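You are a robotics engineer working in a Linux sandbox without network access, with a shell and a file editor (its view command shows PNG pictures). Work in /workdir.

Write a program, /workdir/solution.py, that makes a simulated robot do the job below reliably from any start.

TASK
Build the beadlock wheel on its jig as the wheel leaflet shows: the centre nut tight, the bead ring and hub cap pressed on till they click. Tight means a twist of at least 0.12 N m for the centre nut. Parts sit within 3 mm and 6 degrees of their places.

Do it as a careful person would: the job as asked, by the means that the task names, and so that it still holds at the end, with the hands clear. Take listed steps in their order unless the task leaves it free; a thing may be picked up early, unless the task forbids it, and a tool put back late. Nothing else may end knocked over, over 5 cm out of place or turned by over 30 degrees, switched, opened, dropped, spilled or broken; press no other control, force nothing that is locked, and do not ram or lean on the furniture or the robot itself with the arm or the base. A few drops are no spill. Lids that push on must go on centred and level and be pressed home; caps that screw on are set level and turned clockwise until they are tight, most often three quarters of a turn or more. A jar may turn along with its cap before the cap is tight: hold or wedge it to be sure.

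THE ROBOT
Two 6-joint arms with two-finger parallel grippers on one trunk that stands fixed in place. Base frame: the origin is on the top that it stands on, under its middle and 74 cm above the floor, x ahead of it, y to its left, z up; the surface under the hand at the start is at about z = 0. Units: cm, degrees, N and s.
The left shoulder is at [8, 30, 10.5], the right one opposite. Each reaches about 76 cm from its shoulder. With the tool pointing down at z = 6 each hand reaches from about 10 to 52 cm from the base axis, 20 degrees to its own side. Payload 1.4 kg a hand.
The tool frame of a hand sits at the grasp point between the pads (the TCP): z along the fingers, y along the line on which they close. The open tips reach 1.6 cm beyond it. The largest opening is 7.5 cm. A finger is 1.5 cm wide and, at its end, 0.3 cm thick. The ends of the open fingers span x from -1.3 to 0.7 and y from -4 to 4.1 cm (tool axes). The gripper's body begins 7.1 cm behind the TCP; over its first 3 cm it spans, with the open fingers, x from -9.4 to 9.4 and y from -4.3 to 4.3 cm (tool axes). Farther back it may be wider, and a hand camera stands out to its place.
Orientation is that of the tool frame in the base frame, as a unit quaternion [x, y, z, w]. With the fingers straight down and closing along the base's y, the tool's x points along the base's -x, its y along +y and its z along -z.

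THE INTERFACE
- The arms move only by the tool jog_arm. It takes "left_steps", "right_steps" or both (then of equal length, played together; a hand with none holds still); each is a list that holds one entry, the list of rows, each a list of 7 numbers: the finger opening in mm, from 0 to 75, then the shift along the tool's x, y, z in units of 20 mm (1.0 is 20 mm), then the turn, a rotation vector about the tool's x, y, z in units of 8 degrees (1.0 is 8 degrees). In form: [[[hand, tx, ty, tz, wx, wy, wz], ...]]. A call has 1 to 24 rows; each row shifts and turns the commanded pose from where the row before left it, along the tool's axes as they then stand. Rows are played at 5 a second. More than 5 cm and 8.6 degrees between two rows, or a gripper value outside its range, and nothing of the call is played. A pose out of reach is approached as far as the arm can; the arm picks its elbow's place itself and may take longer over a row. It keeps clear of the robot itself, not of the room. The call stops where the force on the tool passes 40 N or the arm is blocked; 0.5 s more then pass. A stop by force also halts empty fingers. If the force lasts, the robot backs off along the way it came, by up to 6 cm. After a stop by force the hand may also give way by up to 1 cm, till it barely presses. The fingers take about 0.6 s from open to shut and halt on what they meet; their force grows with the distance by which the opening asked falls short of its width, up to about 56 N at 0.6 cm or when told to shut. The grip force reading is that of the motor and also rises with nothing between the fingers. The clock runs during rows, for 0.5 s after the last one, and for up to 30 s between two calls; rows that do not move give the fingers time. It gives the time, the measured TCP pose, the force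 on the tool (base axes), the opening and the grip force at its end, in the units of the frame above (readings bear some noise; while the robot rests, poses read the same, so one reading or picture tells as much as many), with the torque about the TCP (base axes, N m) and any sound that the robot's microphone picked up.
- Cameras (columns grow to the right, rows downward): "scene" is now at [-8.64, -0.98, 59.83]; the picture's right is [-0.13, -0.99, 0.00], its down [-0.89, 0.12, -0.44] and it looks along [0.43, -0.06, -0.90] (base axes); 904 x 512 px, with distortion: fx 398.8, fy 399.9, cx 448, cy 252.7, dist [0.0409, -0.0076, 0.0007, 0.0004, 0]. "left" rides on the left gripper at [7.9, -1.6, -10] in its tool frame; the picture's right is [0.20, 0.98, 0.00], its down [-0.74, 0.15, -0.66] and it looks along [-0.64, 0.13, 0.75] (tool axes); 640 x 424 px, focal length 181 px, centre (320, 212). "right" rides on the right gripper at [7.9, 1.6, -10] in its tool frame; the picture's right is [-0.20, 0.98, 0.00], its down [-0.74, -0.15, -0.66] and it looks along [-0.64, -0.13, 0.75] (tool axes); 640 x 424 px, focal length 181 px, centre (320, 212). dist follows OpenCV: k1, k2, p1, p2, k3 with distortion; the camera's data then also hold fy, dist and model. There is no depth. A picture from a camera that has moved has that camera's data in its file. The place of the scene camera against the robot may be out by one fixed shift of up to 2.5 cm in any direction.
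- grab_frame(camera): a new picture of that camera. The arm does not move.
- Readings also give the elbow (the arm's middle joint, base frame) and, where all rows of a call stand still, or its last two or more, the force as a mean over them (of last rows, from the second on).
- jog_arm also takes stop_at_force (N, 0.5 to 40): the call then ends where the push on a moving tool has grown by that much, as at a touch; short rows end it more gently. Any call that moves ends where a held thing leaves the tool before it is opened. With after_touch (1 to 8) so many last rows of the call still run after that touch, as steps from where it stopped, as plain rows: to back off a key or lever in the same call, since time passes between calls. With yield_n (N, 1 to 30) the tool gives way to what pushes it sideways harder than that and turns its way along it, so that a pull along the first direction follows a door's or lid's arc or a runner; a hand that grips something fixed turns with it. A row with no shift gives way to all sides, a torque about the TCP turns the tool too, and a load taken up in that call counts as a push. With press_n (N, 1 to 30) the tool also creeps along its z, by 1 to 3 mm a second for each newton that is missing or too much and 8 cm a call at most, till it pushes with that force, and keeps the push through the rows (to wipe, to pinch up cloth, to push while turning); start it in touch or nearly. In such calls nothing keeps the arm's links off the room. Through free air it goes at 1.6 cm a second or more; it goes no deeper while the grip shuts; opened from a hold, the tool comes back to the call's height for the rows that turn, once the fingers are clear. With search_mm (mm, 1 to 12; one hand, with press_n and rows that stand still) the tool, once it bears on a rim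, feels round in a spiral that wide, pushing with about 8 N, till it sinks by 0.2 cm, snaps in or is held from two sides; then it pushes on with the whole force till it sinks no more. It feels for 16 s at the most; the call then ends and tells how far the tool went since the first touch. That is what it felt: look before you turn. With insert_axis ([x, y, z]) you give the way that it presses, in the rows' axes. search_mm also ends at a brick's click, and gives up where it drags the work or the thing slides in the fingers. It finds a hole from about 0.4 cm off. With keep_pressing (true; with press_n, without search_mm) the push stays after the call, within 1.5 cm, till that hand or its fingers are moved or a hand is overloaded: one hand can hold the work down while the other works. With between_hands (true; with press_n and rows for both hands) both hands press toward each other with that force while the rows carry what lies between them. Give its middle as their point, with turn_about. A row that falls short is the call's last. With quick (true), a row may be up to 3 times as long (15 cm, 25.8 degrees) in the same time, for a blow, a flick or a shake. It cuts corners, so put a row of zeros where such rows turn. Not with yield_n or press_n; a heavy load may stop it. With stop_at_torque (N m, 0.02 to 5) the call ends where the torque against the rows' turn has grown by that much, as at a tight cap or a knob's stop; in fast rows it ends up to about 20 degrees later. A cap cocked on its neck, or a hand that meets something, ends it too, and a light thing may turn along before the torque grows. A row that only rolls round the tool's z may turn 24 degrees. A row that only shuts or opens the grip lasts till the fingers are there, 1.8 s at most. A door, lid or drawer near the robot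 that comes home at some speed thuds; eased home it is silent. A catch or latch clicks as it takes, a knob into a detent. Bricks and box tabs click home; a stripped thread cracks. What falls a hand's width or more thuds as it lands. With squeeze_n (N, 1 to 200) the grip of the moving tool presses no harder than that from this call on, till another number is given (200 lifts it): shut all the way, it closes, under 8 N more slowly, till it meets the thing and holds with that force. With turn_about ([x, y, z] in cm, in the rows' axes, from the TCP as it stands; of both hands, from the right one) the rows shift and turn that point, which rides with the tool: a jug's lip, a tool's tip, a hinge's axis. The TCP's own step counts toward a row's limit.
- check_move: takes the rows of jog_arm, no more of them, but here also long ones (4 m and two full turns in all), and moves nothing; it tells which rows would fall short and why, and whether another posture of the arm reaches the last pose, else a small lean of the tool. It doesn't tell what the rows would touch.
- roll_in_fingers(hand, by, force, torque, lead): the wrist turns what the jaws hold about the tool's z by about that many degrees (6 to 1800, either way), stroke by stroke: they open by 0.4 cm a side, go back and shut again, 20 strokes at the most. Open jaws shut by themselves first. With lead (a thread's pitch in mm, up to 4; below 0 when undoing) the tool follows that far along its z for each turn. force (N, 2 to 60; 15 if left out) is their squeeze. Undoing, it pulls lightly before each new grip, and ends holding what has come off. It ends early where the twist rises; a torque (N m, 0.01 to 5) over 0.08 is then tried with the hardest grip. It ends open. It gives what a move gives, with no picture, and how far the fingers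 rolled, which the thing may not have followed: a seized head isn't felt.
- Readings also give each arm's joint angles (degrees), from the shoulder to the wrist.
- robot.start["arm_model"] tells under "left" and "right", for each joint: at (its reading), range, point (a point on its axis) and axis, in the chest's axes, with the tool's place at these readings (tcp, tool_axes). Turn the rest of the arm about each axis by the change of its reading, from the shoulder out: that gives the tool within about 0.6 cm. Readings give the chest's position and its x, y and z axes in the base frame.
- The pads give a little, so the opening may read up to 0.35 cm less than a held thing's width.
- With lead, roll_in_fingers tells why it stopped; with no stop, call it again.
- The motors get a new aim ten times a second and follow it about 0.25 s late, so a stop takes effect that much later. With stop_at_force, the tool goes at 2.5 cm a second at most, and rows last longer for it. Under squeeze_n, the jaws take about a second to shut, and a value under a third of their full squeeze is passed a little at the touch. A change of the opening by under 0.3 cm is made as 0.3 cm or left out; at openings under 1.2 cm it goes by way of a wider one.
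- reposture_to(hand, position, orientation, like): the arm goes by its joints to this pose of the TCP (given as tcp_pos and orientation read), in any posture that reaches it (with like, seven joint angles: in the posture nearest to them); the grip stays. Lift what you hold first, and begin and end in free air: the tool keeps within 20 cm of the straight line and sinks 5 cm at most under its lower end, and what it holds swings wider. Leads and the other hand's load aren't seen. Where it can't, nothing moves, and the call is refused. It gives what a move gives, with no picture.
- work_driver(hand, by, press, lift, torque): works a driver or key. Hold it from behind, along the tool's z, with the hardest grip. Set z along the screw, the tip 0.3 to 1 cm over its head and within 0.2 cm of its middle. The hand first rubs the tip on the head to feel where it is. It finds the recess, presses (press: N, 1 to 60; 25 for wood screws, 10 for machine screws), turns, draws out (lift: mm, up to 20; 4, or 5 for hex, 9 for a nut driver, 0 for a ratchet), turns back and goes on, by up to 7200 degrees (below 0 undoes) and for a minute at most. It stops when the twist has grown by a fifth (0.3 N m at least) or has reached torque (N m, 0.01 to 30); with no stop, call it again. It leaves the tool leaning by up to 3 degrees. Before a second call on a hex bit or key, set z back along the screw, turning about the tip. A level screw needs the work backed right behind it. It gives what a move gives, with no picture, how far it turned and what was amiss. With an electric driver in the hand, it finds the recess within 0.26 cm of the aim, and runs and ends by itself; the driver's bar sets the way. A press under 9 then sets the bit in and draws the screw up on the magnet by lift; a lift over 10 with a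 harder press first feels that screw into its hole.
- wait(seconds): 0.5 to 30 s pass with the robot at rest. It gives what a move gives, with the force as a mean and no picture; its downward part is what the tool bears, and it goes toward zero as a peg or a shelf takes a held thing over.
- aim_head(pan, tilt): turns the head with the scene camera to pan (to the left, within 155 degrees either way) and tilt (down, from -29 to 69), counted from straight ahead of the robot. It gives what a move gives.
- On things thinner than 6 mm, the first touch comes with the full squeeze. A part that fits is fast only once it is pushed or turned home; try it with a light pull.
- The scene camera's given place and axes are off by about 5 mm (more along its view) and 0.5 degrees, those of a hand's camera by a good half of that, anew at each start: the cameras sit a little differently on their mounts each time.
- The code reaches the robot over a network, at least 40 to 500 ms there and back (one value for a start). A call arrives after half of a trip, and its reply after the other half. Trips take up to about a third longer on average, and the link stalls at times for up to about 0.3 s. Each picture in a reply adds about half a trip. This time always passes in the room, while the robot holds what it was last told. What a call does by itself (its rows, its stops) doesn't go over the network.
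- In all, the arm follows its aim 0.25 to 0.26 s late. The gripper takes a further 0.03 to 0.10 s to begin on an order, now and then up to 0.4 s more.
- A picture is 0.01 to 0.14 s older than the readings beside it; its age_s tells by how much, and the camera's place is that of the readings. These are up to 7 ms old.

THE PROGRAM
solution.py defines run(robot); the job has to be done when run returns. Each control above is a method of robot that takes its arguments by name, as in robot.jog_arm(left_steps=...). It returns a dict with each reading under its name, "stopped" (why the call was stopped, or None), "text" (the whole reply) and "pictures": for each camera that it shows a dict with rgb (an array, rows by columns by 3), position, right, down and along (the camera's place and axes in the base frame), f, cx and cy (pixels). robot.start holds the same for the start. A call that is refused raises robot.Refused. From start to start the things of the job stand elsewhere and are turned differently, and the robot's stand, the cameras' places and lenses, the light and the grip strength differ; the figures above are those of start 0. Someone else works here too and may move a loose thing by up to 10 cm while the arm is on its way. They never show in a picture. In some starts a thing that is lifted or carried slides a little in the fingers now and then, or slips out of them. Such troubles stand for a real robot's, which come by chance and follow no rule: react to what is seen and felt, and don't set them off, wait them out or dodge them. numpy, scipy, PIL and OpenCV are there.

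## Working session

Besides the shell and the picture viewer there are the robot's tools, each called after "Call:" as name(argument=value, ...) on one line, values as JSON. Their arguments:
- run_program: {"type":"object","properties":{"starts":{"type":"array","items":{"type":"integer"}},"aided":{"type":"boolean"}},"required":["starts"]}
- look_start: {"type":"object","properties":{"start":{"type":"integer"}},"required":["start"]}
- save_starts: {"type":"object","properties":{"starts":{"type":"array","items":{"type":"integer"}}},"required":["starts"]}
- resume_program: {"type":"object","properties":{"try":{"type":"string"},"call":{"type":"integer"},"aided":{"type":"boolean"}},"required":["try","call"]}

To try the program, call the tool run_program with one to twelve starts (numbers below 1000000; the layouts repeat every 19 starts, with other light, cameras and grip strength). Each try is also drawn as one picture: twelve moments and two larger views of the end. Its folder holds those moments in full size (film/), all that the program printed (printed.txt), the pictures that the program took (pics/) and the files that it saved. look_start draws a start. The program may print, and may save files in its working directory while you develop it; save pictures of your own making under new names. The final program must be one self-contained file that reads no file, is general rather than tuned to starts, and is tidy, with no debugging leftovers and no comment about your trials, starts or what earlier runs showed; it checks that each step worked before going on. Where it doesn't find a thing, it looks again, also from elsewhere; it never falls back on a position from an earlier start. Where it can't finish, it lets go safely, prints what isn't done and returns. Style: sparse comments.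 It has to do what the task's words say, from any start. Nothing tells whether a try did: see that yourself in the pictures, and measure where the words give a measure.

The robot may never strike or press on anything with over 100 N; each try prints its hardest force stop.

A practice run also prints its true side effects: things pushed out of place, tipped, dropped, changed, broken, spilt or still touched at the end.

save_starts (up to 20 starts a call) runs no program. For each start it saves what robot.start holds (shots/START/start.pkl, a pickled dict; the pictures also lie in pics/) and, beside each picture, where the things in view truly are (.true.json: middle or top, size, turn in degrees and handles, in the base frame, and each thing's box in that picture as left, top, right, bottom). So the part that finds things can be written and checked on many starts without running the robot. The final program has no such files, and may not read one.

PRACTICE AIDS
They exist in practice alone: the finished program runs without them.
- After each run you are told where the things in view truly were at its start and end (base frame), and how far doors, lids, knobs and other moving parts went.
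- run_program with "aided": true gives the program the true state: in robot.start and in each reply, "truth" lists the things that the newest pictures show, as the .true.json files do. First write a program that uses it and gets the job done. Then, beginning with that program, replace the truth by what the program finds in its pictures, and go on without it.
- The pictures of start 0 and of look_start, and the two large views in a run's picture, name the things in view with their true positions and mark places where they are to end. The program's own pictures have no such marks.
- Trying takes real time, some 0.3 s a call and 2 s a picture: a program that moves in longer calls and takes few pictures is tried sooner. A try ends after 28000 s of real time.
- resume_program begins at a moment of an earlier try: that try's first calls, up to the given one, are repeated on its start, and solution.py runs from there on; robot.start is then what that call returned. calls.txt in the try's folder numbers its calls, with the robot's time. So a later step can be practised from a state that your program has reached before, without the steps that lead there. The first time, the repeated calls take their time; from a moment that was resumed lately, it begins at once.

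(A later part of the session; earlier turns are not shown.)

```bash
cd /workdir && cat src/g_bench.py
```

```text
# ---------------------------------------------------------------- keeping track of the bench

class Wheel(Thing):
    """What has been built so far. Its frame is the jig's, turned along with the rear half."""

    def __init__(self):
        super().__init__(JIG, frame())
        self.fitted = []
        self.landmarks = JIG

    @property
    def on_top(self):
        return [Part(kind, self.pose @ frame(place)) for kind, place in self.fitted[-3:]]

    def count(self, kind):
        return sum(other is kind for other, _ in self.fitted)

    def covers(self, part, margin=0.0):
        """The share of the part that lies under the wheel."""
        return self.hides(part.middle + 200 * UP, part.skin, -margin).mean()

    def seats(self, kind):
        """The poses, in the wheel's frame, in which the part would be in its place."""
        if kind is not WEIGHT:
            return [frame(kind.seat * UP, turn * UP) for turn in np.arange(0, 360, kind.period or 15)]
        taken = [place for other, place in self.fitted if other is WEIGHT]
        return [frame(place) for place in POCKETS + kind.seat * UP if all(norm(place - other) > 1 for other in taken)]

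    def perches(self, kind):
        """Poses in which a fallen part may have come to rest on the wheel: in its place, on top, or leaning."""
        poses = self.seats(kind)[:kind.count]
        if kind.small:
            poses += [frame(spot + z * UP) for spot in grid(3, 0.6) for z in (7.3, 8.1) if self.count(FRONT)]
        else:
            for way, out, tilt, z in itertools.product(compass(12), (0.5, 1), (25, 45), np.arange(1, 9, 0.7)):
                upright = frame(out * kind.shape.radius * way + z * UP)
                poses.append(turned_about_middle(kind, upright, tilt * np.cross(UP, way)))
        return [self.pose @ pose for pose in poses]

    def seat_at(self, kind, pose):
        """The free seat that a part in this pose fills, or None."""
        if tilt_of(pose) < (12 if kind.small else 5):
            for seat in self.seats(kind):
                if norm(Part(kind, self.pose @ seat).middle - Part(kind, pose).middle) < 0.33:
                    return seat
        return None

    def add(self, kind, seat):
        self.fitted.append((kind, seat[:3, 3]))
        self.reshape()

    def take_off(self):
        """No longer counts the last part as fitted, and returns it."""
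        part = self.on_top[-1]
        self.fitted.pop()
        self.reshape()
        return part

    def fasten(self):
        kind = self.take_off().kind
        self.add(kind, frame((kind.seat - kind.sink) * UP))

    def reshape(self):
        tubes = [(kind, tube) for kind, place in self.fitted for tube in kind.shape.shifted(place).tubes]
        covered = (FRONT.seat + 0.5) * self.count(FRONT)
        self.shape = Shape(*JIG.tubes, *(tube for _, tube in tubes))
        self.landmarks = Shape(*[tube for kind, tube in tubes if kind is not TYRE and tube[5] > covered] or JIG.tubes)

    def locate(self, view):
        """The wheel's pose as it appears in this picture."""
        if self.count(TYRE):
            view = view.behind([Thing(TYRE.shape.shifted(TYRE.seat * UP), self.pose)])
        pockets_show = self.count(REAR) and not self.count(INNER)
        pose, score = fit([view], self.landmarks, self.pose, [0.08, 0.08, 0.03, 0, 0, 3 * pockets_show])
        tile(view, [(self.landmarks, pose)] + view.blockers[1:2], f'wheel {score:.2f}')  #dbg
        note('  wheel', (pose[:3, 3] - self.place) * 10, heading(pose[:, 0]), score)  #dbg
        if score < (0.03 if self.count(FRONT) else 0.08):
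            raise Failure("the wheel is not as it was left")
        self.pose = frame(self.place, pose[:3, :3])
        return pose


class Bench:
    """Finds the jig and the loose parts, and keeps their poses up to date."""

    def __init__(self, robot, room):
        self.robot, self.room = robot, room
        self.workers, self.strangers, self.barred = [], [], []
        self.jig, self.wheel = Thing(JIG_PLATE, frame()), Wheel()
        self.scene_shift = frame()

    @property
    def loose(self):
        return [thing for thing in self.room.things if isinstance(thing, Part)]

    def scene(self):
        picture = self.robot.grab_frame(camera="scene")["pictures"]["scene"]
        view = View(picture, self.scene_shift @ View.reported_pose(picture))
        keep(None, view)  #dbg
        return view

    def set_up(self):
        self.room.make_way(None)
        for pan in (None, 0, -40, 40):
            if pan is not None:
                self.robot.aim_head(pan=pan, tilt=58)
            scene = self.scene()
            if (guess := find_jig(scene)) is not None:
                break
        else:
            raise Failure("the jig was not found")
        self.jig.pose = guess
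        views = self.calibrate()
        self.scene_shift = frame(self.jig.place - guess[:3, 3])
        scene.pose = self.scene_shift @ scene.pose
        self.wheel.pose = self.jig.pose
        self.room.things += [self.jig, self.wheel]
        self.survey(views + [scene])

    def viewpoints(self, arm, target, count):
        """Poses that show the target from postures that differ as much as they can."""
        poses = []
        for turn, pitch, distance, slant in lattice((-80, -40, 0, 40, 80), (0, 20, 40), (19, 26), (10, 25, 38)):
            turned = tool_turn(heading(target - arm.base) + turn, pitch)
            eye = target - distance * turned @ rotation(slant * LEFT) @ arm.mount[:3, 2]
            if norm((target - self.wheel.place)[:2]) > 6.5 and self.wheel.hides(eye, np.array([target + UP]))[0]:
                continue
            pose = frame(eye - turned @ arm.mount[:3, 3], turned)
            if arm.solve(pose)[1] < LEAN or any(norm(difference(pose, other)[0]) < 4 for other in self.barred):
                continue
            hand = apply(pose, hand_skin(7.5)) - self.jig.place
            gap = min(self.room.clearance(arm, pose), hand[:, 2].min() - CLUTTER, FLANK - np.abs(hand[:, 1]).max())
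            if gap > 1.5 and arm.margin(pose) > 5 and self.room.leeway(arm, pose) > BERTH:
                poses.append(pose)
        if len(poses) < count:
            return []
        postures = np.array([arm.solve(pose) for pose in poses]) * (2, 1, 1, 1, 1.5, 0.5)
        chosen = [int(np.argmax([pose[2, 3] for pose in poses]))]
        while len(chosen) < count:
            chosen.append(int(norm(postures[:, None] - postures[chosen]).min(1).argmax()))
        return [poses[k] for k in chosen[:1] + sorted(chosen[1:], key=lambda k: postures[k, 5])]

    def visit(self, arm, viewpoint):
        """Takes the hand to the viewpoint, which stays barred if that fails."""
        self.room.make_way(arm)
        self.barred.append(viewpoint)
        self.room.travel(arm, viewpoint)
        self.barred.pop()

    def calibrate(self):
        calibration, shots, self.workers = Calibration(self.room.arms, self.jig), {}, []
        for arm in self.room.arms:
            shots[arm] = []
            for pose in self.viewpoints(arm, self.jig.place + UP, 10):
                self.visit(arm, pose)
                shots[arm].append(arm.snapshot())
                keep(arm, arm.view(*shots[arm][-1])); DBG['views'][-1]['joints'] = shots[arm][-1][1]  #dbg
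            if shots[arm]:
                calibrate_mount(arm, [picture for picture, *_ in shots[arm]])
                if sum(calibration.add(arm, shot) for shot in shots[arm]) >= 5:
                    self.workers.append(arm)
                note('cal', arm.side, arm.errors[:6], calibration.values[:6], calibration.rms.max(), len(calibration.rms), self.jig.place)  #dbg
                self.room.park(arm)
        if not self.workers:
            raise Failure("neither hand's camera could make out the jig")
        for e, v in zip([e for e in DBG['views'] if 'joints' in e], [arm.view(*shot) for arm in shots for shot in shots[arm]]): e.update(pose=v.pose, tool=v.blockers[0][1])  #dbg
        return [arm.view(*shot) for arm in shots for shot in shots[arm]]

    def missing(self, kind):
        return kind.count - self.wheel.count(kind) - sum(part.kind is kind for part in self.loose)

    def others(self, part):
        return [thing for thing in self.loose + [self.wheel] if thing is not part]

    def is_free(self, pose, kind, but=None):
        return all(norm(thing.place[:2] - pose[:2, 3]) > thing.shape.radius + kind.shape.radius - 0.5
                   for thing in self.loose if thing is not but) and norm(pose[:2, 3] - self.jig.place[:2]) > 4

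    def survey(self, views):
        found = [(support, pose, kind) for kind in KINDS for pose, support in tally(views, kind, self.jig.place)]
        for support, pose, kind in sorted(found, key=lambda entry: -entry[0]):
            if support > 0.15: note('found' if self.is_free(pose, kind) and self.missing(kind) else '  spurned', kind.name, pose[:2, 3], support)  #dbg
            if support > 0.15 and self.missing(kind) and self.is_free(pose, kind):
                self.room.things.append(Part(kind, pose))
        if not self.missing(CAP):
            places = [pose[:3, 3] for pose, _ in tally(views, THUMB_NUT, self.jig.place)]
            self.strangers = [place for place in places if all(norm(place - part.place) > 6 for part in self.loose)]
        corners = [thing.place + sign * (thing.shape.radius + 3) for thing in self.loose for sign in (-1, 1)]
        corners += [self.jig.place - 14, self.jig.place + 14]
        self.room.surveyed = np.min(corners, axis=0), np.max(corners, axis=0)

    def track(self, view, part):
        """Tells whether the picture shows the part, where it was or where someone has moved it to."""
        view, kind = view.behind(self.others(part)), part.kind
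        pose, score = pinpoint(view, kind, part.pose, 0.8)
        first = score  #dbg
        for other, likely in sightings(view, kind, self.jig.place) if score < 0.25 else []:
            near = norm(other[:3, 3] - part.place) < 14
            if likely > max(0.25, score + 0.1) and near and self.is_free(other, kind, part):
                pose, score = pinpoint(view, kind, other, 0.3)
        if first < 0.2 or norm(difference(pose, part.pose)[0]) > 0.8 or norm(view.eye - part.place) < 21: note('  track', kind.name, *difference(pose, part.pose), first, score, round(norm(view.eye - part.place)))  #dbg
        if first < 0.2 or norm(view.eye - part.place) < 21: tile(view, [(part.shape, pose)], f'track {score:.2f}')  #dbg
        if score > 0.14:
            part.pose = pose
        return score > 0.14

    def review(self, view, but=None):
        for part in self.loose:
            in_sight = view.behind(self.others(part)).shows(apply(part.pose, part.shape.skin)).mean() > 0.8
            if part is not but and in_sight and view.pixel_size(part.place) < 0.2:
                self.track(view, part)

    def sift(self, view, part):
        """The view with all that is known to be something else set aside."""
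        alike = [other for other in self.loose + self.wheel.on_top
                 if other is not part and other.kind.colour == part.kind.colour]
        return view.behind(self.others(part)).discounting(alike if part.kind.small else [])

    def look_around(self, spot):
        """Pictures of a spot from several sides. Where the arms lack room, they aim nearer to the jig."""
        for target in np.linspace(spot, self.jig.place + 10 * UP, 5):
            for arm in sorted(self.workers, key=lambda arm: abs(norm(spot - arm.base) - 32)):
                views = []
                for pose in self.viewpoints(arm, target, 4):
                    self.visit(arm, pose)
                    views.append(arm.look())
                if views:
                    return views
        raise Failure("no hand has room to look around")

    def could_rest(self, part):
        """Whether the part would rest on the table or on something, without cutting into it."""
        if part.place[0] > self.jig.place[0] + 23 or any(norm(part.middle - arm.base) < 10 for arm in self.room.arms):
            return False
        if any(norm(part.middle - other.middle) < 1.1 for other in self.loose):
            return False
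        if not part.kind.small and self.wheel.covers(part) > 0.6:
            return False
        waist = apply(part.pose, part.shape.skin * (1, 1, 0) + part.shape.height / 2 * UP * part.kind.small)
        gap = min(thing.distance(np.vstack([part.skin, waist])) for thing in self.loose + [self.wheel, self.jig])
        flat = Part(part.kind, laid_flat(part.kind, part.pose))
        lies_flat = norm(part.skin - flat.skin).max() < (0.3 if part.kind.small else 0.9)
        borne = (part.kind.small or self.is_free(part.pose, part.kind)) if lies_flat else gap < 0.9
        return borne and min(gap, part.skin[:, 2].min()) > -0.45

    def suspects(self, view, kind, level=0):
        return [place for place in likely_places(view, kind, self.jig.place, level)
                if all(norm(place - stranger) > 2.5 for stranger in self.strangers)]

    def hints(self, part):
        """Spots worth a closer look: where the part was, what the head's camera suggests, and all round the jig."""
        yield part.place * (1, 1, 0)
        self.room.make_way(None)
        places = self.suspects(self.sift(self.scene(), part), part.kind)
        places = [place for place in places if self.is_free(frame(place), part.kind)]
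        yield from sorted(places, key=lambda place: norm(place - part.place))[:2]
        yield from self.jig.place + compass(4, -90) * (14, 20, 0)

    def guesses(self, views, kind):
        """Poses worth trying: upright at any height, on its side on the table, or on the wheel."""
        levels = np.arange(0, 9.5, 0.8)
        poses = [frame(place) for view in views for level in levels for place in self.suspects(view, kind, level)]
        if kind in (INNER, FRONT):
            for pose in spaced([pose for pose in poses if 1 < pose[2, 3] < 2], 0.8):
                poses += [laid_flat(kind, turned_about_middle(kind, pose, tip)) for tip in compass(12) * kind.recline]
        return [pose for pose in poses + self.wheel.perches(kind) if self.could_rest(Part(kind, pose))]

    def identify(self, views, part):
        """The pose in which these pictures show the lost part, or None."""
        views, kind = [self.sift(view, part) for view in views], part.kind
        for pose, score in sorted(locate(views, kind, self.guesses(views, kind)), key=lambda entry: -entry[1]):
            found = Part(kind, pose)
            if found.perched and self.could_rest(found): DBG['perched'] = max(DBG.get('perched', 0), score)  #dbg
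            likely = score > (0.09 if found.perched else 0.17)
            if likely and self.could_rest(found) and not is_lookalike(views, kind, pose):
                note('  located', kind.name, found.middle, tilt_of(right_way_round(views, kind, pose)), score, False, True)  #dbg
                for view in views: tile(view, [(kind.shape, pose)], 'located')  #dbg
                if DBG.get('all'): continue  #dbg
                return right_way_round(views, kind, pose)
        note('  located nothing')  #dbg
        return None

    def search(self, part):
        haze = Thing(Shape((0, 0, 0, 12, 0, part.skin[:, 2].max())), frame(part.place * (1, 1, 0)))
        for spot in self.hints(part):
            self.room.things.append(haze)
            try:
                views = self.look_around(spot)
            finally:
                self.room.things.remove(haze)
            for view in views[:2]:
                self.review(view)
            if (pose := self.identify(views, part)) is not None:
                return pose
        raise Missing(f"the {part.kind.name} was not found")

    def find(self, kind):
        """A loose part of this kind, searched for if it has been lost or not seen yet."""
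        parts = sorted((part for part in self.loose if part.kind is kind), key=lambda part: not part.lost)
        part = parts[0] if parts else Part(kind, self.jig.pose)
        if part.lost or not parts:
            self.room.things = [thing for thing in self.room.things if thing is not part]
            try:
                part.lost = part.tumbled = True
                part.pose, part.lost = self.search(part), False
            finally:
                self.room.things.insert(0, part)
        return part

    def book(self, part):
        """Counts the part as fitted if it is in its place, and tells whether it is."""
        seat = self.wheel.seat_at(part.kind, part.pose)
        if seat is not None:
            self.room.things.remove(part)
            self.wheel.add(part.kind, seat)
        return seat is not None

    def doubt(self, kind):
        """Has the part searched for again, if it was the last to be fitted."""
        if self.wheel.fitted[-1][0] is kind:
            self.room.things.append(self.wheel.take_off())
            self.room.things[-1].lost = True

    def free_spot(self, part, arm):
        """A place near the jig with room for the part and the hand."""
        spots = self.jig.place + grid(20, 2)
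        spots = spots[(spots[:, 0] < self.jig.place[0] + 12) & (norm(spots - arm.base) > 17 + part.shape.radius)]
        gaps = [norm((spots - thing.place)[:, :2]) - thing.shape.radius - part.shape.radius
                for thing in self.room.things + [Thing(HEAD_POST, frame())] if thing is not part]
        return spots[np.argmin(((norm(spots - arm.base) - 28) / 4) ** 2 + np.maximum(9 - np.min(gaps, axis=0), 0) ** 2)]
```

```bash
cd /workdir && cat src/h_handling.py src/j_job.py
```

```text
# ---------------------------------------------------------------- picking and placing

PAD = np.array([0, 0, FINGERTIP - 0.45])
GRIP_ROOM = 1.4
PITCHES = 0, 8, -8, 16, -16, 24, -24, 32, -32, 39, -39, 45, -45
STEEP_PITCHES = 52, -52, 59, -59, 66, -66
DETOUR_COST = 12


class Handling:
    """Brings one part to the wheel, or first to a spot and pose from which that can be done."""

    def __init__(self, bench, part):
        self.bench, self.room, self.wheel = bench, bench.room, bench.wheel
        self.part, self.kind, self.clicks = part, part.kind, bench.room.clicks
        self.look_rise = 1.5 + min(self.kind.shape.height - self.kind.tips, 2)

    @property
    def opening(self):
        return round(min(self.part.width + GRIP_ROOM, 7.5), 1)

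    def grasps(self, arm, pitch):
        part, (along, aside) = self.part, self.kind.offset
        tips = max(apply(frame(turn=-pitch * LEFT), lattice((-0.55, 0.6), [0], [FINGERTIP]) - PAD)[:, 2])
        yaws = heading(part.place - arm.base) + np.arange(-105, 106, 15)
        lowest = (-np.inf, -np.inf, max(part.skin[:, 2].min(), WHEEL_TOP * part.perched) + 0.1 + tips)
        if not part.toppled:
            lean = rotation(tilt_of(part.pose) * unit(np.cross(UP, part.pose[:3, 2])))
            pad = np.maximum(apply(part.pose, (self.kind.tips + tips) * UP), lowest)
            return [frame(pad, lean @ tool_turn(yaw, pitch)) @ frame((along, side, 0) - PAD)
                    for yaw in yaws for side in {aside, -aside}]
        if tilt_of(part.pose) < 135:
            yaws = heading(part.pose[:, 2]) + np.array([0, 180])
        pad = np.maximum(part.waist, lowest)
        turns = [tool_turn(yaw, pitch) for yaw in yaws]
        return [frame(pad - 0.45 * self.kind.small * turn[:, 2] * (1, 1, 0), turn) @ frame(-PAD) for turn in turns]

    def headroom(self, pose):
        """How far the hand could go down before it comes too near the table."""
        return min(apply(pose, hand_skin(self.opening))[:, 2].min(), apply(pose, HAND_BODY)[:, 2].min() - 0.6)

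    def cost(self, arm, pose, rise, skip=()):
        """How awkward a pose is, if the tool must also come straight down to it from the given rise."""
        joints, lifted = arm.solve(pose), arm.solve(nudged(pose, rise * UP))
        if (margin := min(map(arm.kinematics.margin, (joints, lifted)))) < 3:
            return np.inf
        leeway, points = self.room.leeway(arm, pose), apply(pose, hand_skin(self.opening))
        hits_wheel = self.wheel not in skip and min(self.wheel.distance(points + z * UP) for z in (0, 2, 4)) < 0
        if leeway < -0.3 or self.headroom(pose) < 0 or hits_wheel:
            return np.inf
        wrist = arm.kinematics.chain(joints)[1][4] + (4.8, 0, -3.5)
        room = min(self.room.elbow_room(np.vstack([points, wrist]), [self.part, *skip]), leeway)
        posture = ((joints[5] / 110) ** 2 + (joints[0] / 100) ** 2 + 0.4 * max(LEAN - lifted[1], 0) ** 2
                   + (max(60 - joints[2], 0) / 20) ** 2 + 0.06 * max(8 - margin, 0) ** 2)
        return posture + 4 * max(1.6 - room, 0) ** 2 + 0.25 * max(BERTH - leeway, 0) ** 2

    def grasp_cost(self, arm, grasp):
        """Adds for a turn of the hand, a blocked sight of the part and like grasps that have been tried."""
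        turned = norm(difference(grasp, arm.pose)[1]) > 5
        hidden = self.wheel.hides(apply(self.above(grasp), arm.mount[:3, 3]), self.part.skin).mean()
        repeats = sum(norm(difference(grasp, tried)[1]) < 25 for tried in self.part.tried)
        return self.cost(arm, grasp, self.look_rise) + 0.5 * turned + 4 * hidden + 1.5 * repeats ** 2

    def best_seat(self, arm, grip):
        """The cost of the seat that suits this grip best, and that seat."""
        seats = self.wheel.seats(self.kind)
        if self.kind is WEIGHT:
            # The stud has to pass between the fingers.
            facing = heading(inverse(grip)[:, 1]) - 90
            seats = [nudged(seat, turn=(heading(seat[:, 3]) + turn - facing) * UP)
                     for seat in seats for turn in (0, 180)]
        costs = [self.cost(arm, self.wheel.pose @ seat @ inverse(grip), self.kind.entry + 1.5, [self.wheel])
                 for seat in seats]
        return min(costs), seats[np.argmin(costs)]

    def best_rest(self, arm, grip):
        """The cost of setting the part down on a free spot, upright or else on its side, and the tool's pose there."""
        spot, best = self.bench.free_spot(self.part, arm), (np.inf, None)
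        for pitch, turn in itertools.product(PITCHES + STEEP_PITCHES, range(-90, 91, 30)):
            pose = frame(turn=tool_turn(heading(spot - arm.base) + turn, pitch))
            held = Thing(self.kind.shape, self.kind.righted(pose @ grip))
            tilt = tilt_of(held.pose)
            if (lean := min(tilt, abs(tilt - self.kind.recline))) < 21:
                low = held.skin[:, 2].min()
                fall = max(low + 0.1 - self.headroom(pose), 0)
                pose = nudged(pose, spot - np.append(held.middle[:2], low - fall))
                cost = self.cost(arm, pose, 2) + (lean / 6) ** 2 + 3 * fall + 20 * (tilt > 45)
                best = min(best, (cost, pose), key=lambda option: option[0])
        return best

    def plan(self, arms):
        """The arm and grasp that serve best, if any, and whether they can take the part straight to its seat."""
        part, least, best = self.part, np.inf, None
        for pitch, arm in itertools.product(PITCHES, arms):
            floor = (pitch / 16) ** 2
            if floor > least:
                break
            poses = self.grasps(arm, pitch)
            costs = [floor + self.grasp_cost(arm, pose) for pose in poses]
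            for k in np.argsort(costs)[:6]:
                if costs[k] < least:
                    grip = inverse(poses[k]) @ part.pose
                    direct = self.best_seat(arm, grip)[0] if tilt_of(part.pose) < 4 else np.inf
                    detour = DETOUR_COST + self.best_rest(arm, grip)[0] if direct > DETOUR_COST else np.inf
                    total = costs[k] + min(direct, detour)
                    if total < least and all(self.room.allows(arm, pose) for pose in (poses[k], self.above(poses[k]))):
                        least, best = total, (arm, poses[k], direct < detour)
        if best: note('plan', part.kind.name, best[0].side, best[2], least, 'pitch', 180 - tilt_of(best[1]), best[0].solve(best[1]).round())  #dbg
        return best

    def above(self, grasp):
        return nudged(grasp, self.look_rise * UP)

    def sight(self, arm, pose):
        """Tells whether the part shows from this pose, or else from higher up, out of the hand's shadow."""
        for rise in (0, 6):
            self.room.travel(arm, self.room.raised(arm, pose, pose[2, 3] + rise))
            view = arm.look()
            self.bench.review(view, but=self.part)
            if self.bench.track(view, self.part):
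                if self.part.tumbled:
                    self.part.pose = right_way_round([self.bench.sift(view, self.part)], self.kind, self.part.pose)
                return True
        return False

    def approach(self):
        """Brings a hand over the part, till a picture from there bears out the plan."""
        part = self.part
        for _ in range(4):
            if (plan := self.plan(self.bench.workers)) is None:
                return None
            arm, grasp, _ = plan
            self.room.make_way(arm)
            spare = self.room.elbow_room(apply(self.above(grasp), hand_skin(self.opening)), [part]) - 0.5
            arm.opening, expected = min(self.opening + np.clip(2 * spare, 0, 2.5), 7.5), part.place
            part.tried.append(grasp)
            if not self.sight(arm, self.above(grasp)) and not part.perched:
                break
            part.tried.pop()
            if norm(part.place - expected) < 1.5 and (plan := self.plan([arm])):
                return plan
        raise part.lose("is not where it was")

    def pick(self, arm, grasp):
        self.part.tried.append(grasp)
        arm.opening = self.opening
        if norm(difference(grasp, arm.pose)[1]) > 5:
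            self.room.travel(arm, self.above(grasp))
        else:
            arm.move(self.above(grasp), 0.5)
        self.room.slide(arm, grasp)
        arm.settle(grasp, 0.1, 0.2)
        if arm.pose[2, 3] > grasp[2, 3] + 0.5:
            raise self.part.lose("is in the fingers' way")
        arm.set_fingers(0, squeeze_n=self.kind.squeeze)
        note('gripped', arm.gap, arm.reply[arm.side + '_grip_force'], difference(arm.pose, grasp)[0] * 10)  #dbg
        if abs(arm.gap - self.part.width) > min(0.22 * self.part.width, 0.45):
            raise self.part.lose("is not between the fingers")
        arm.load, arm.grip = self.part, inverse(arm.pose) @ self.part.pose
        arm.grip[1, 3] = np.sign(arm.grip[1, 3]) * self.kind.offset[1]
        self.measure_grip(arm, arm.look(), lifted=False)

    def draw_clear(self, arm):
        """A part that reaches under the wheel would hook it on the way up."""
        part = self.part
        outward = (part.middle - self.wheel.place) * (1, 1, 0)
        if norm(outward) > max(0.9 * part.shape.radius, 2.2) and self.wheel.covers(part, 0.3) > 0:
            arm.move(nudged(arm.pose, 2.5 * unit(outward) + 0.5 * UP), 0.4, free=False)

    def fetch_out(self):
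        """Pinches a small part that lies against the wheel or under the tyre, and drags it into the open."""
        part = self.part
        outward = unit((part.middle - self.wheel.place) * (1, 1, 0))
        options = [(np.inf, None, None)]
        for arm, turn, pitch in itertools.product(self.bench.workers, range(0, 360, 12), PITCHES + STEEP_PITCHES):
            pinch = frame(part.middle + 0.4 * outward, tool_turn(turn, pitch)) @ frame(-PAD)
            pinch = nudged(pinch, max(0.1 - self.headroom(pinch), 0) * UP)
            gap = min(self.wheel.distance(apply(pinch, hand_skin(self.opening)) + out * outward) for out in range(4))
            if gap > 0.2 and pinch[2, 3] < part.middle[2] + 1.5:
                options.append((self.cost(arm, nudged(pinch, 5 * outward), 2) + 3 / gap, arm, pinch))
        cost, arm, pinch = min(options, key=lambda option: option[0])
        part.lost = True
        if cost == np.inf or not self.kind.small or part.middle[2] > TYRE.seat:
            raise Failure(f"the {self.kind.name} seems to lie where no hand can take it")
        note('fetch', arm.side, cost, arm.solve(pinch).round(), 180 - tilt_of(pinch))  #dbg
        self.room.make_way(arm)
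        arm.opening = self.opening
        self.room.travel(arm, nudged(pinch, 5 * outward))
        arm.move(pinch, 0.4, free=False)
        arm.set_fingers(0, squeeze_n=self.kind.squeeze)
        note('gripped', arm.gap, difference(arm.pose, pinch)[0] * 10)  #dbg
        part.pose = nudged(part.pose, 5 * outward)
        arm.move(nudged(pinch, 5 * outward), 0.4, free=False)
        self.let_go(arm)

    def check_hold(self, arm):
        if arm.gap < self.part.width - 0.6:
            raise Failure(f"the {self.kind.name} slipped out of the fingers")

    def measure_grip(self, arm, view, lifted=True):
        """Fits the held part in the picture: it may have slid along the pads."""
        self.check_hold(arm)
        view, kind, tool = self.bench.sift(view, self.part), self.kind, arm.pose
        held = Thing(kind.shape, expected := tool @ arm.grip)
        if lifted and self.wheel.hides(view.eye, held.skin).mean() > 0.3:
            return held
        aside, sight = tool[:3, 1], unit(held.middle - view.eye)
        level = unit(np.cross(aside, UP))
        along = unit(np.cross(sight, aside)) if lifted else level
        swivel = np.r_[np.radians(np.cross(UP, held.place - apply(tool, PAD))), UP]
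        spread = [np.r_[0.12 * along, 0, 0, 0], np.r_[0.03 * aside, 0, 0, 0], 2 * swivel * (kind in (REAR, TYRE))]
        if lifted and not kind.small:
            slides = lattice(np.arange(-0.7, 0.75, 0.07), np.arange(-1.68, 0.45, 0.07)) @ [level, UP]
        else:
            slides = np.outer(np.arange(-0.9, 0.91, 0.05), along)
        pose, score = refit(view, kind, expected, slides, np.transpose(spread))
        note('  grip', *(np.array(difference(inverse(tool) @ pose, arm.grip)) * [[10], [1]]).round(1), score, arm.gap)  #dbg
        tile(view, [(kind.shape, pose)], f'grip {score:.2f}')  #dbg
        DBG['views'][-1].update(held=KINDS.index(kind), lifted=lifted, got=pose, score=score, wheel=(self.wheel.shape.tubes, self.wheel.pose))  #dbg
        seen, shift = score > 0.1, pose[:3, 3] - held.place
        moved = norm(shift - 0.6 * sight * (shift @ sight)) > (0.24 if kind.small else 0.4)
        slid = moved if seen else not kind.small
        # One picture does not tell well which way a part went, so a fresh grip is better.
        if lifted and slid and len(self.part.tried) < 4:
            raise Failure(f"the {kind.name} slid in the fingers")
        if seen:
            arm.grip = inverse(tool) @ pose
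        return Thing(kind.shape, tool @ arm.grip)

    def line_up(self, arm, seat, offset):
        """Holds the part just over its seat, by sight. Returns the tool's pose for the part seated."""
        for _ in range(3):
            view = arm.look()
            held = self.measure_grip(arm, view)
            goal = self.wheel.locate(view.behind([held])) @ seat @ inverse(arm.grip) @ frame(offset * AHEAD)
            shift, turn = difference(goal, arm.pose)
            arm.settle(nudged(goal, (self.kind.entry + 0.5) * UP), sway=0.2)
            if norm(shift[:2]) < 0.3 and norm(turn) < 3:
                break
        return goal

    def work_in(self, arm, goal):
        """Lowers the part on the arm's own give, and circles where it catches. Tells whether it went in."""
        radius, near = 0, np.clip(0.45 * self.kind.entry, 0.26, 0.45)
        for _ in range(16):
            height = arm.pose[2, 3] - goal[2, 3]
            push = nudged(goal, max(height - (0.6 if radius else 1.2), -0.4) * UP)
            circle = [nudged(push, radius * spoke) for spoke in compass(12)] + [push] if radius else []
            arm.follow(line(nudged(goal, height * UP), push, 0.25) + circle + [push], free=False)
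            left = arm.pose[2, 3] - goal[2, 3]
            note('  work', radius, height, '->', (difference(arm.pose, goal)[0] * 10).round(1), arm.force, arm.gap)  #dbg
            self.check_hold(arm)
            centred = norm(difference(arm.pose, goal)[0][:2]) < 0.4
            if self.room.clicks > self.clicks or (centred and left < near and push[2, 3] < goal[2, 3] - 0.2):
                return True
            radius = radius + 0.17 if left > push[2, 3] - goal[2, 3] + 0.3 else 0
            if radius > 0.55 or (self.kind.small and not centred):
                break
        return centred and left < max(self.kind.entry - 0.8, 0.65 * self.kind.entry)

    def seat(self, arm):
        """Carries the held part to the wheel and sets it in its place."""
        _, seat = self.best_seat(arm, arm.grip)

        def hover():
            return nudged(self.wheel.pose @ seat @ inverse(arm.grip), (self.kind.entry + 0.6) * UP)

        self.room.travel(arm, self.room.raised(arm, hover(), self.room.clear_height(arm, hover(), 0.6)))
        if arm.pose[2, 3] > hover()[2, 3] + 1:
            self.measure_grip(arm, arm.look())
        self.room.slide(arm, hover())
        offset = 0
        for _ in range(3):
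            if self.work_in(arm, self.line_up(arm, seat, offset)):
                self.part.pose = self.wheel.pose @ seat
                return self.let_go(arm)
            # A part that catches late is nearer to the camera than it looked.
            sunk = hover()[2, 3] - arm.pose[2, 3]
            offset = -offset or (-0.22 if sunk > 0.7 else 0.22)
            arm.move(nudged(arm.pose, (sunk + 0.3) * UP), free=False)
        raise Failure(f"the {self.kind.name} would not go into its place")

    def let_go(self, arm):
        arm.set_fingers(arm.gap + (0.6 if self.kind is WEIGHT else 0.9))
        arm.load = None
        self.room.rise(arm)
        arm.set_fingers(7.5)

    def put_down(self, arm):
        _, goal = self.best_rest(arm, arm.grip)
        if goal is None:
            raise Failure(f"there is no room to put the {self.kind.name} down")
        self.room.travel(arm, nudged(goal, 1.2 * UP))
        arm.move(nudged(goal, -0.25 * UP), 0.3, free=False)
        self.part.pose = laid_flat(self.kind, arm.pose @ arm.grip)
        self.part.lost = self.part.toppled and not self.kind.small
        note('put down', self.part.place, tilt_of(goal @ arm.grip), 180 - tilt_of(goal), difference(arm.pose, goal)[0] * 10, arm.force)  #dbg
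        self.let_go(arm)

    def check_seated(self, arm):
        view, part = self.bench.sift(arm.look(), self.part), self.part
        rises = lattice([0], [0], np.arange(0, self.kind.entry + 0.3, 0.07))
        pose, score = refit(view, self.kind, part.pose, rises, [0.1, 0.1, 0.05, 1, 1, 3 * (self.kind is REAR)])
        note('seated', self.kind.name, *(np.array(difference(pose, part.pose)) * [[10], [1]]).round(1), score, likeness(view, self.kind, pose))  #dbg
        tile(view, [(self.kind.shape, pose)], 'seated')  #dbg
        in_place = score > (0.14 if self.kind is NUT else 0.06) and self.wheel.seat_at(self.kind, pose) is not None
        if not in_place and self.room.clicks == self.clicks:
            raise part.lose("does not seem to be in its place")

    def carry(self):
        if (plan := self.approach()) is None:
            return self.fetch_out()
        arm, grasp, direct = plan
        self.pick(arm, grasp)
        self.draw_clear(arm)
        if direct:
            self.seat(arm)
            self.check_seated(arm)
        else:
            self.put_down(arm)


# ---------------------------------------------------------------- the job

class Job:
    TRIES = 9

    def __init__(self, robot):
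        self.room = Room([Arm(robot, side) for side in ("left", "right")])
        self.bench = Bench(robot, self.room)
        self.fastening = Fastening(self.bench)

    @property
    def troubles(self):
        return Failure, self.bench.robot.Refused, ValueError

    def steps_left(self):
        """What is still to be done, in the leaflet's order: each step's name and the call that does it."""
        steps = [] if self.room.things else [("find the jig", self.bench.set_up)]
        for kind in KINDS:
            lacking = kind.count - self.bench.wheel.count(kind)
            steps += [(f"fit the {kind.name}", functools.partial(self.fit, kind))] * lacking
            if kind in (BEAD, CAP)[self.room.clicks:]:
                steps.append((f"press the {kind.name} home", functools.partial(self.press, kind)))
            if kind is NUT and not self.fastening.tight:
                steps.append(("tighten the centre nut", self.fastening.tighten))
        return steps

    def fit(self, kind):
        part = self.bench.find(kind)
        if not self.bench.book(part):
            Handling(self.bench, part).carry()
            self.bench.book(part)

    def press(self, kind):
        if not self.fastening.press_home(kind):
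            self.bench.doubt(kind)
            raise Failure(f"the {kind.name} did not click")

    def free_hands(self):
        """Puts down what is still held, and lifts the open hands clear."""
        for arm in self.room.arms:
            if (part := arm.load) is not None:
                arm.set_fingers(0)
                if abs(arm.gap - part.width) < 0.6:
                    Handling(self.bench, part).put_down(arm)
                else:
                    arm.load, part.pose, part.lost = None, arm.pose @ arm.grip, True
            if arm.opening < 7.5:
                arm.set_fingers(arm.opening or arm.gap + 0.8)
                self.room.rise(arm)
                arm.set_fingers(7.5)

    def build(self):
        tries, troubled = collections.Counter(), False
        while steps := self.steps_left():
            _, step = steps[0]
            if not troubled: checkpoint(self, steps[0][0])  #dbg
            tries[len(steps)] += 1
            if tries[len(steps)] > self.TRIES:
                return
            try:
                if troubled:
                    self.free_hands()
                    checkpoint(self, 'again')  #dbg
                troubled = False
                step()
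            except self.troubles as trouble:
                print(f"Trouble: {trouble}.")
                note('TROUBLE', trouble)  #dbg
                tries[len(steps)] += self.TRIES // 2 * isinstance(trouble, Missing)
                troubled = True

    def stand_back(self):
        for _ in range(3):
            try:
                self.free_hands()
                return self.room.make_way(None)
            except self.troubles as trouble:
                print(f"Trouble: {trouble}.")


def run(robot):
    job = Job(robot)
    try:
        job.build()
    finally:
        checkpoint(job, 'end')  #dbg
        job.stand_back()
        job.bench.scene()  #dbg
        left = dict(job.steps_left())
        print(f"Not done: {', '.join(left)}." if left else "The wheel is built.")
```

```bash
cd /workdir && cp -r src /tmp/src_059 && cat dev/debug.py && ls exp dev && cat exp/drop4.py exp/flip.py && cat dev/lib.py && nproc && uptime
```

```text
import pickle, time, traceback
np.set_printoptions(precision=2, suppress=True, linewidth=200)
DBG = dict(notes=[], tiles=[], views=[], trace=[], calls=0, states={})
def note(*a):
    DBG['notes'].append(f"[{DBG['calls']}] " + ' '.join(f'{x:.2f}' if isinstance(x, (float, np.floating)) else str(x) for x in a))
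def overlay(view, items, size=500, box=None, pad=8, gamma=.6):
    pix = [view.edges(s, p, gap=2)[1] for s, p in items]
    if box is None:
        a = np.vstack(pix[:2] + [view.project(items[0][1][None, :3, 3])]); c = (a.min(0) + a.max(0)) / 2; h = max((a.max(0) - a.min(0)).max() / 2 + pad, 28)
    else: c, h = np.array(box[:2]), box[2]
    k = size / 2 / h; M = np.array([[k, 0, size / 2 - k * c[0]], [0, k, size / 2 - k * c[1]]])
    im = cv2.warpAffine(view.image, M, (size, size), flags=cv2.INTER_CUBIC); im = (255 * (np.clip(im, 0, 255) / 255) ** gamma).astype('u1')[..., ::-1].copy()
    for px, col in zip(pix, [(255, 255, 0), (255, 0, 255), (0, 255, 0), (0, 0, 255)] * 9):
        for u in px: cv2.circle(im, tuple(np.round((u - c) * k + size / 2).astype(int).tolist()), int(size > 330), col, -1)
    return im
def label(im, t):
    cv2.putText(im, t, (3, 14), 0, 0.45, (0, 0, 0), 3); cv2.putText(im, t, (3, 14), 0, 0.45, (0, 255, 255), 1); return im
def sheet(ims, cols, out):
    ims = list(ims)
    while len(ims) % cols: ims.append(ims[0] * 0)
    cv2.imwrite(out, np.vstack([np.hstack(ims[i:i + cols]) for i in range(0, len(ims), cols)]))
def tile(view, items, text):
    DBG['tiles'].append((DBG['calls'], text, cv2.imencode('.png', label(overlay(view, items, 300), f"{DBG['calls']} {text}"))[1]))
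def keep(arm, view):
    view.call = DBG['calls']
    DBG['views'].append(dict(call=DBG['calls'], pic=DBG['pic'], pose=view.pose, side=arm and arm.side, tool=arm and arm.pose, gap=arm and arm.gap, grip=arm and arm.grip, truth=DBG.get('truth')))
    return view
def trace(arm, rows, options):
    DBG['trace'].append((DBG['calls'], arm.side, rows, arm.aim, arm.joints, 0, arm.force, arm.torque, arm.pose, arm.gap))
def checkpoint(job, name):
    note('=====', name)
    import io
    class P(pickle.Pickler):
        def persistent_id(s, o):
            if isinstance(o, Spy): return 'robot'
            if isinstance(o, type) and o.__name__ in ('Job', 'Arm', 'Room', 'Thing', 'Shape', 'Kinematics', 'Bench', 'Handling', 'Fastening', 'Wheel', 'Part'): return o.__name__
            if isinstance(o, Kind): return 'K' + str(KINDS.index(o))
    f = io.BytesIO(); P(f).dump(job); DBG['states'][DBG['calls']] = f.getvalue()
def restore(robot, blob):
    import io
    class U(pickle.Unpickler):
        def persistent_load(s, i): return robot if i == 'robot' else globals()[i] if i in globals() else KINDS[int(i[1:])]
    job = U(io.BytesIO(blob)).load()
    for t in job.room.things:
        if getattr(t, 'kind', None): t.shape = t.kind.shape; t.__dict__.setdefault('tumbled', False)
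    job.bench.__dict__.setdefault('strangers', [job.bench.jig.place + (13, y, 0) for y in (33, 38)])
    job.bench.__dict__.setdefault('barred', [])
    return job
class Spy:
    def __init__(s, robot): s.robot, s.start, s.Refused = robot, robot.start, robot.Refused
    def __getattr__(s, name):
        def call(**k):
            DBG['calls'] += 1
            r = getattr(s.robot, name)(**k)
            if r.get('pictures'):
                p = dict(list(r['pictures'].values())[0]); p['rgb'] = cv2.imencode('.png', np.ascontiguousarray(p['rgb']))[1]; DBG['pic'] = p; DBG['truth'] = r.get('truth')
            extra = {a: b for a, b in r.items() if a not in s.start and a not in ('truth',) and 'mean' not in a and 'joints allow' not in a and a != 'taken'}
            if extra and name != 'check_move': note('EXTRA', name, extra)
            return r
        return call
_run = run
def run(robot):
    t = time.process_time()
    if 'RESUME' in globals():
        DBG['calls'] = RESUME_AT; Job.__init__ = lambda s, r: s.__dict__.update(restore(r, RESUME).__dict__)
    try: _run(Spy(robot))
    except Exception: print(traceback.format_exc()[-900:]); note(traceback.format_exc())
    print('calls', DBG['calls'], 'pics', len(DBG['views']), 'cpu', round(time.process_time() - t))
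    open('notes.txt', 'w').write('\n'.join(DBG['notes']) + '\n')
    pickle.dump(DBG, open('dbg.pkl', 'wb'))
dev:
ba.py
base0.py
crops.py
debug.py
ed.py
edgemap.py
explore_common.py
fing.py
fitmodel.py
full.py
geo1.py
geo2.py
health.py
held.py
ident.py
kin.py
lib.py
mock.py
mont.py
n.sh
near.py
nut.py
pics.py
r.sh
recal.py
slides.py
t.py
t2.py
tiles.py
truth.py
unused.py
vv.py
where.py
work.py

exp:
drop.py
drop2.py
drop3.py
drop4.py
e1.py
e2.py
e3.py
e4.py
e5.py
e6.py
e7.py
flip.py
knock.py
near.py
near2.py
one.py
totyre.py
tyre.py
watch.py
SEED=33; CHANCE=dict(re=.25,br=.5,ty=.25,fr=.4,be=.4,ce=.8,hu=.5); CHANCE["in"]=.3

_play=Arm.play; DROPPED=set(); RNG=[]
def _drop(self, aims, **o):
    p=self.load
    if not RNG: RNG.append(np.random.default_rng(int(abs(sum(self.robot.start['left_tcp_pos']))*100)+globals().get('SEED',0)))
    if p is not None and len(aims)>9 and p.kind.name not in DROPPED and 'RESUME' not in globals():
        DROPPED.add(p.kind.name); k=RNG[0].integers(3,max(5,int(len(aims)*.6)))
        if RNG[0].random()<globals().get('CHANCE',{}).get(p.kind.name[:2],.6):
            _play(self,aims[:k]); self.opening=min(self.gap+.9,7.5)
            try: _play(self,aims[k:k+2])
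            except Stopped: pass
            _play(self,[self.joints]*3); self.opening=0; _play(self,[self.joints]*5)
            raise Stopped(f'TESTDROP {p.kind.name} {self.pose[:3,3]}')
    return _play(self,aims,**o)
Arm.play=_drop


_set_up = Bench.set_up
def _build(self):
    b = self.bench; checkpoint(self, 'find the jig'); b.set_up()
    def upright(kind):
        for _ in range(5):
            try:
                self.free_hands(); checkpoint(self, 'again')
                part = b.find(kind)
                if tilt_of(part.pose) < 5: return
                Handling(b, part).carry()
            except Missing as e: note('TROUBLE', e); raise
            except Failure as e: note('TROUBLE', e); print(e)
    for kind in globals().get('WHICH', (BEAD, FRONT, NUT, CAP)):
        part = b.find(kind); part.pose = kind.reversed(part.pose); part.tried = [np.eye(4)] * 4
        checkpoint(self, 'flip ' + kind.name); upright(kind)
        part.lost = bool(kind.small); part.tried = []
        checkpoint(self, 'back ' + kind.name); upright(kind)
        if kind is not NUT: self.free_hands()
        try: Handling(b, part).approach()
        except Failure as e: note('TROUBLE', e); print(e)
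Job.build = _build
import glob,pickle,sys
import numpy as np
def run(r): pass
for _f in sorted(glob.glob('/workdir/src/*.py'))+['/workdir/dev/debug.py']: exec(compile(open(_f).read(),_f,'exec'))
def load(r): return pickle.load(open(glob.glob(f'/workdir/runs/{r}')[0]+'/dbg.pkl','rb'))
def view_of(e):
    p=dict(e['pic']); p['rgb']=cv2.imdecode(p['rgb'],1)
    v=View(p,e['pose'],[(hand_solid(e['gap']),e['tool'])] if e['side'] else []); v.call=e['call']; return v
def things(e):
    T=e['truth'] or []
    return (T.get('things') or [t for v in T.values() for t in v]) if isinstance(T,dict) else T
def job_at(d,call=None):
    return restore(None,d['states'][max(c for c in d['states'] if call is None or c<=call)])
def offset(d):
    "vision frame minus truth"
    tr=next(t['centre'] for e in d['views'] for t in things(e) if t['name']=='scrap tray')
    return job_at(d).bench.jig.place-(tr[0]-.95,tr[1]-34,0)
2
 05:44:41 up 20:51,  0 users,  load average: 0.03, 0.32, 0.52
```

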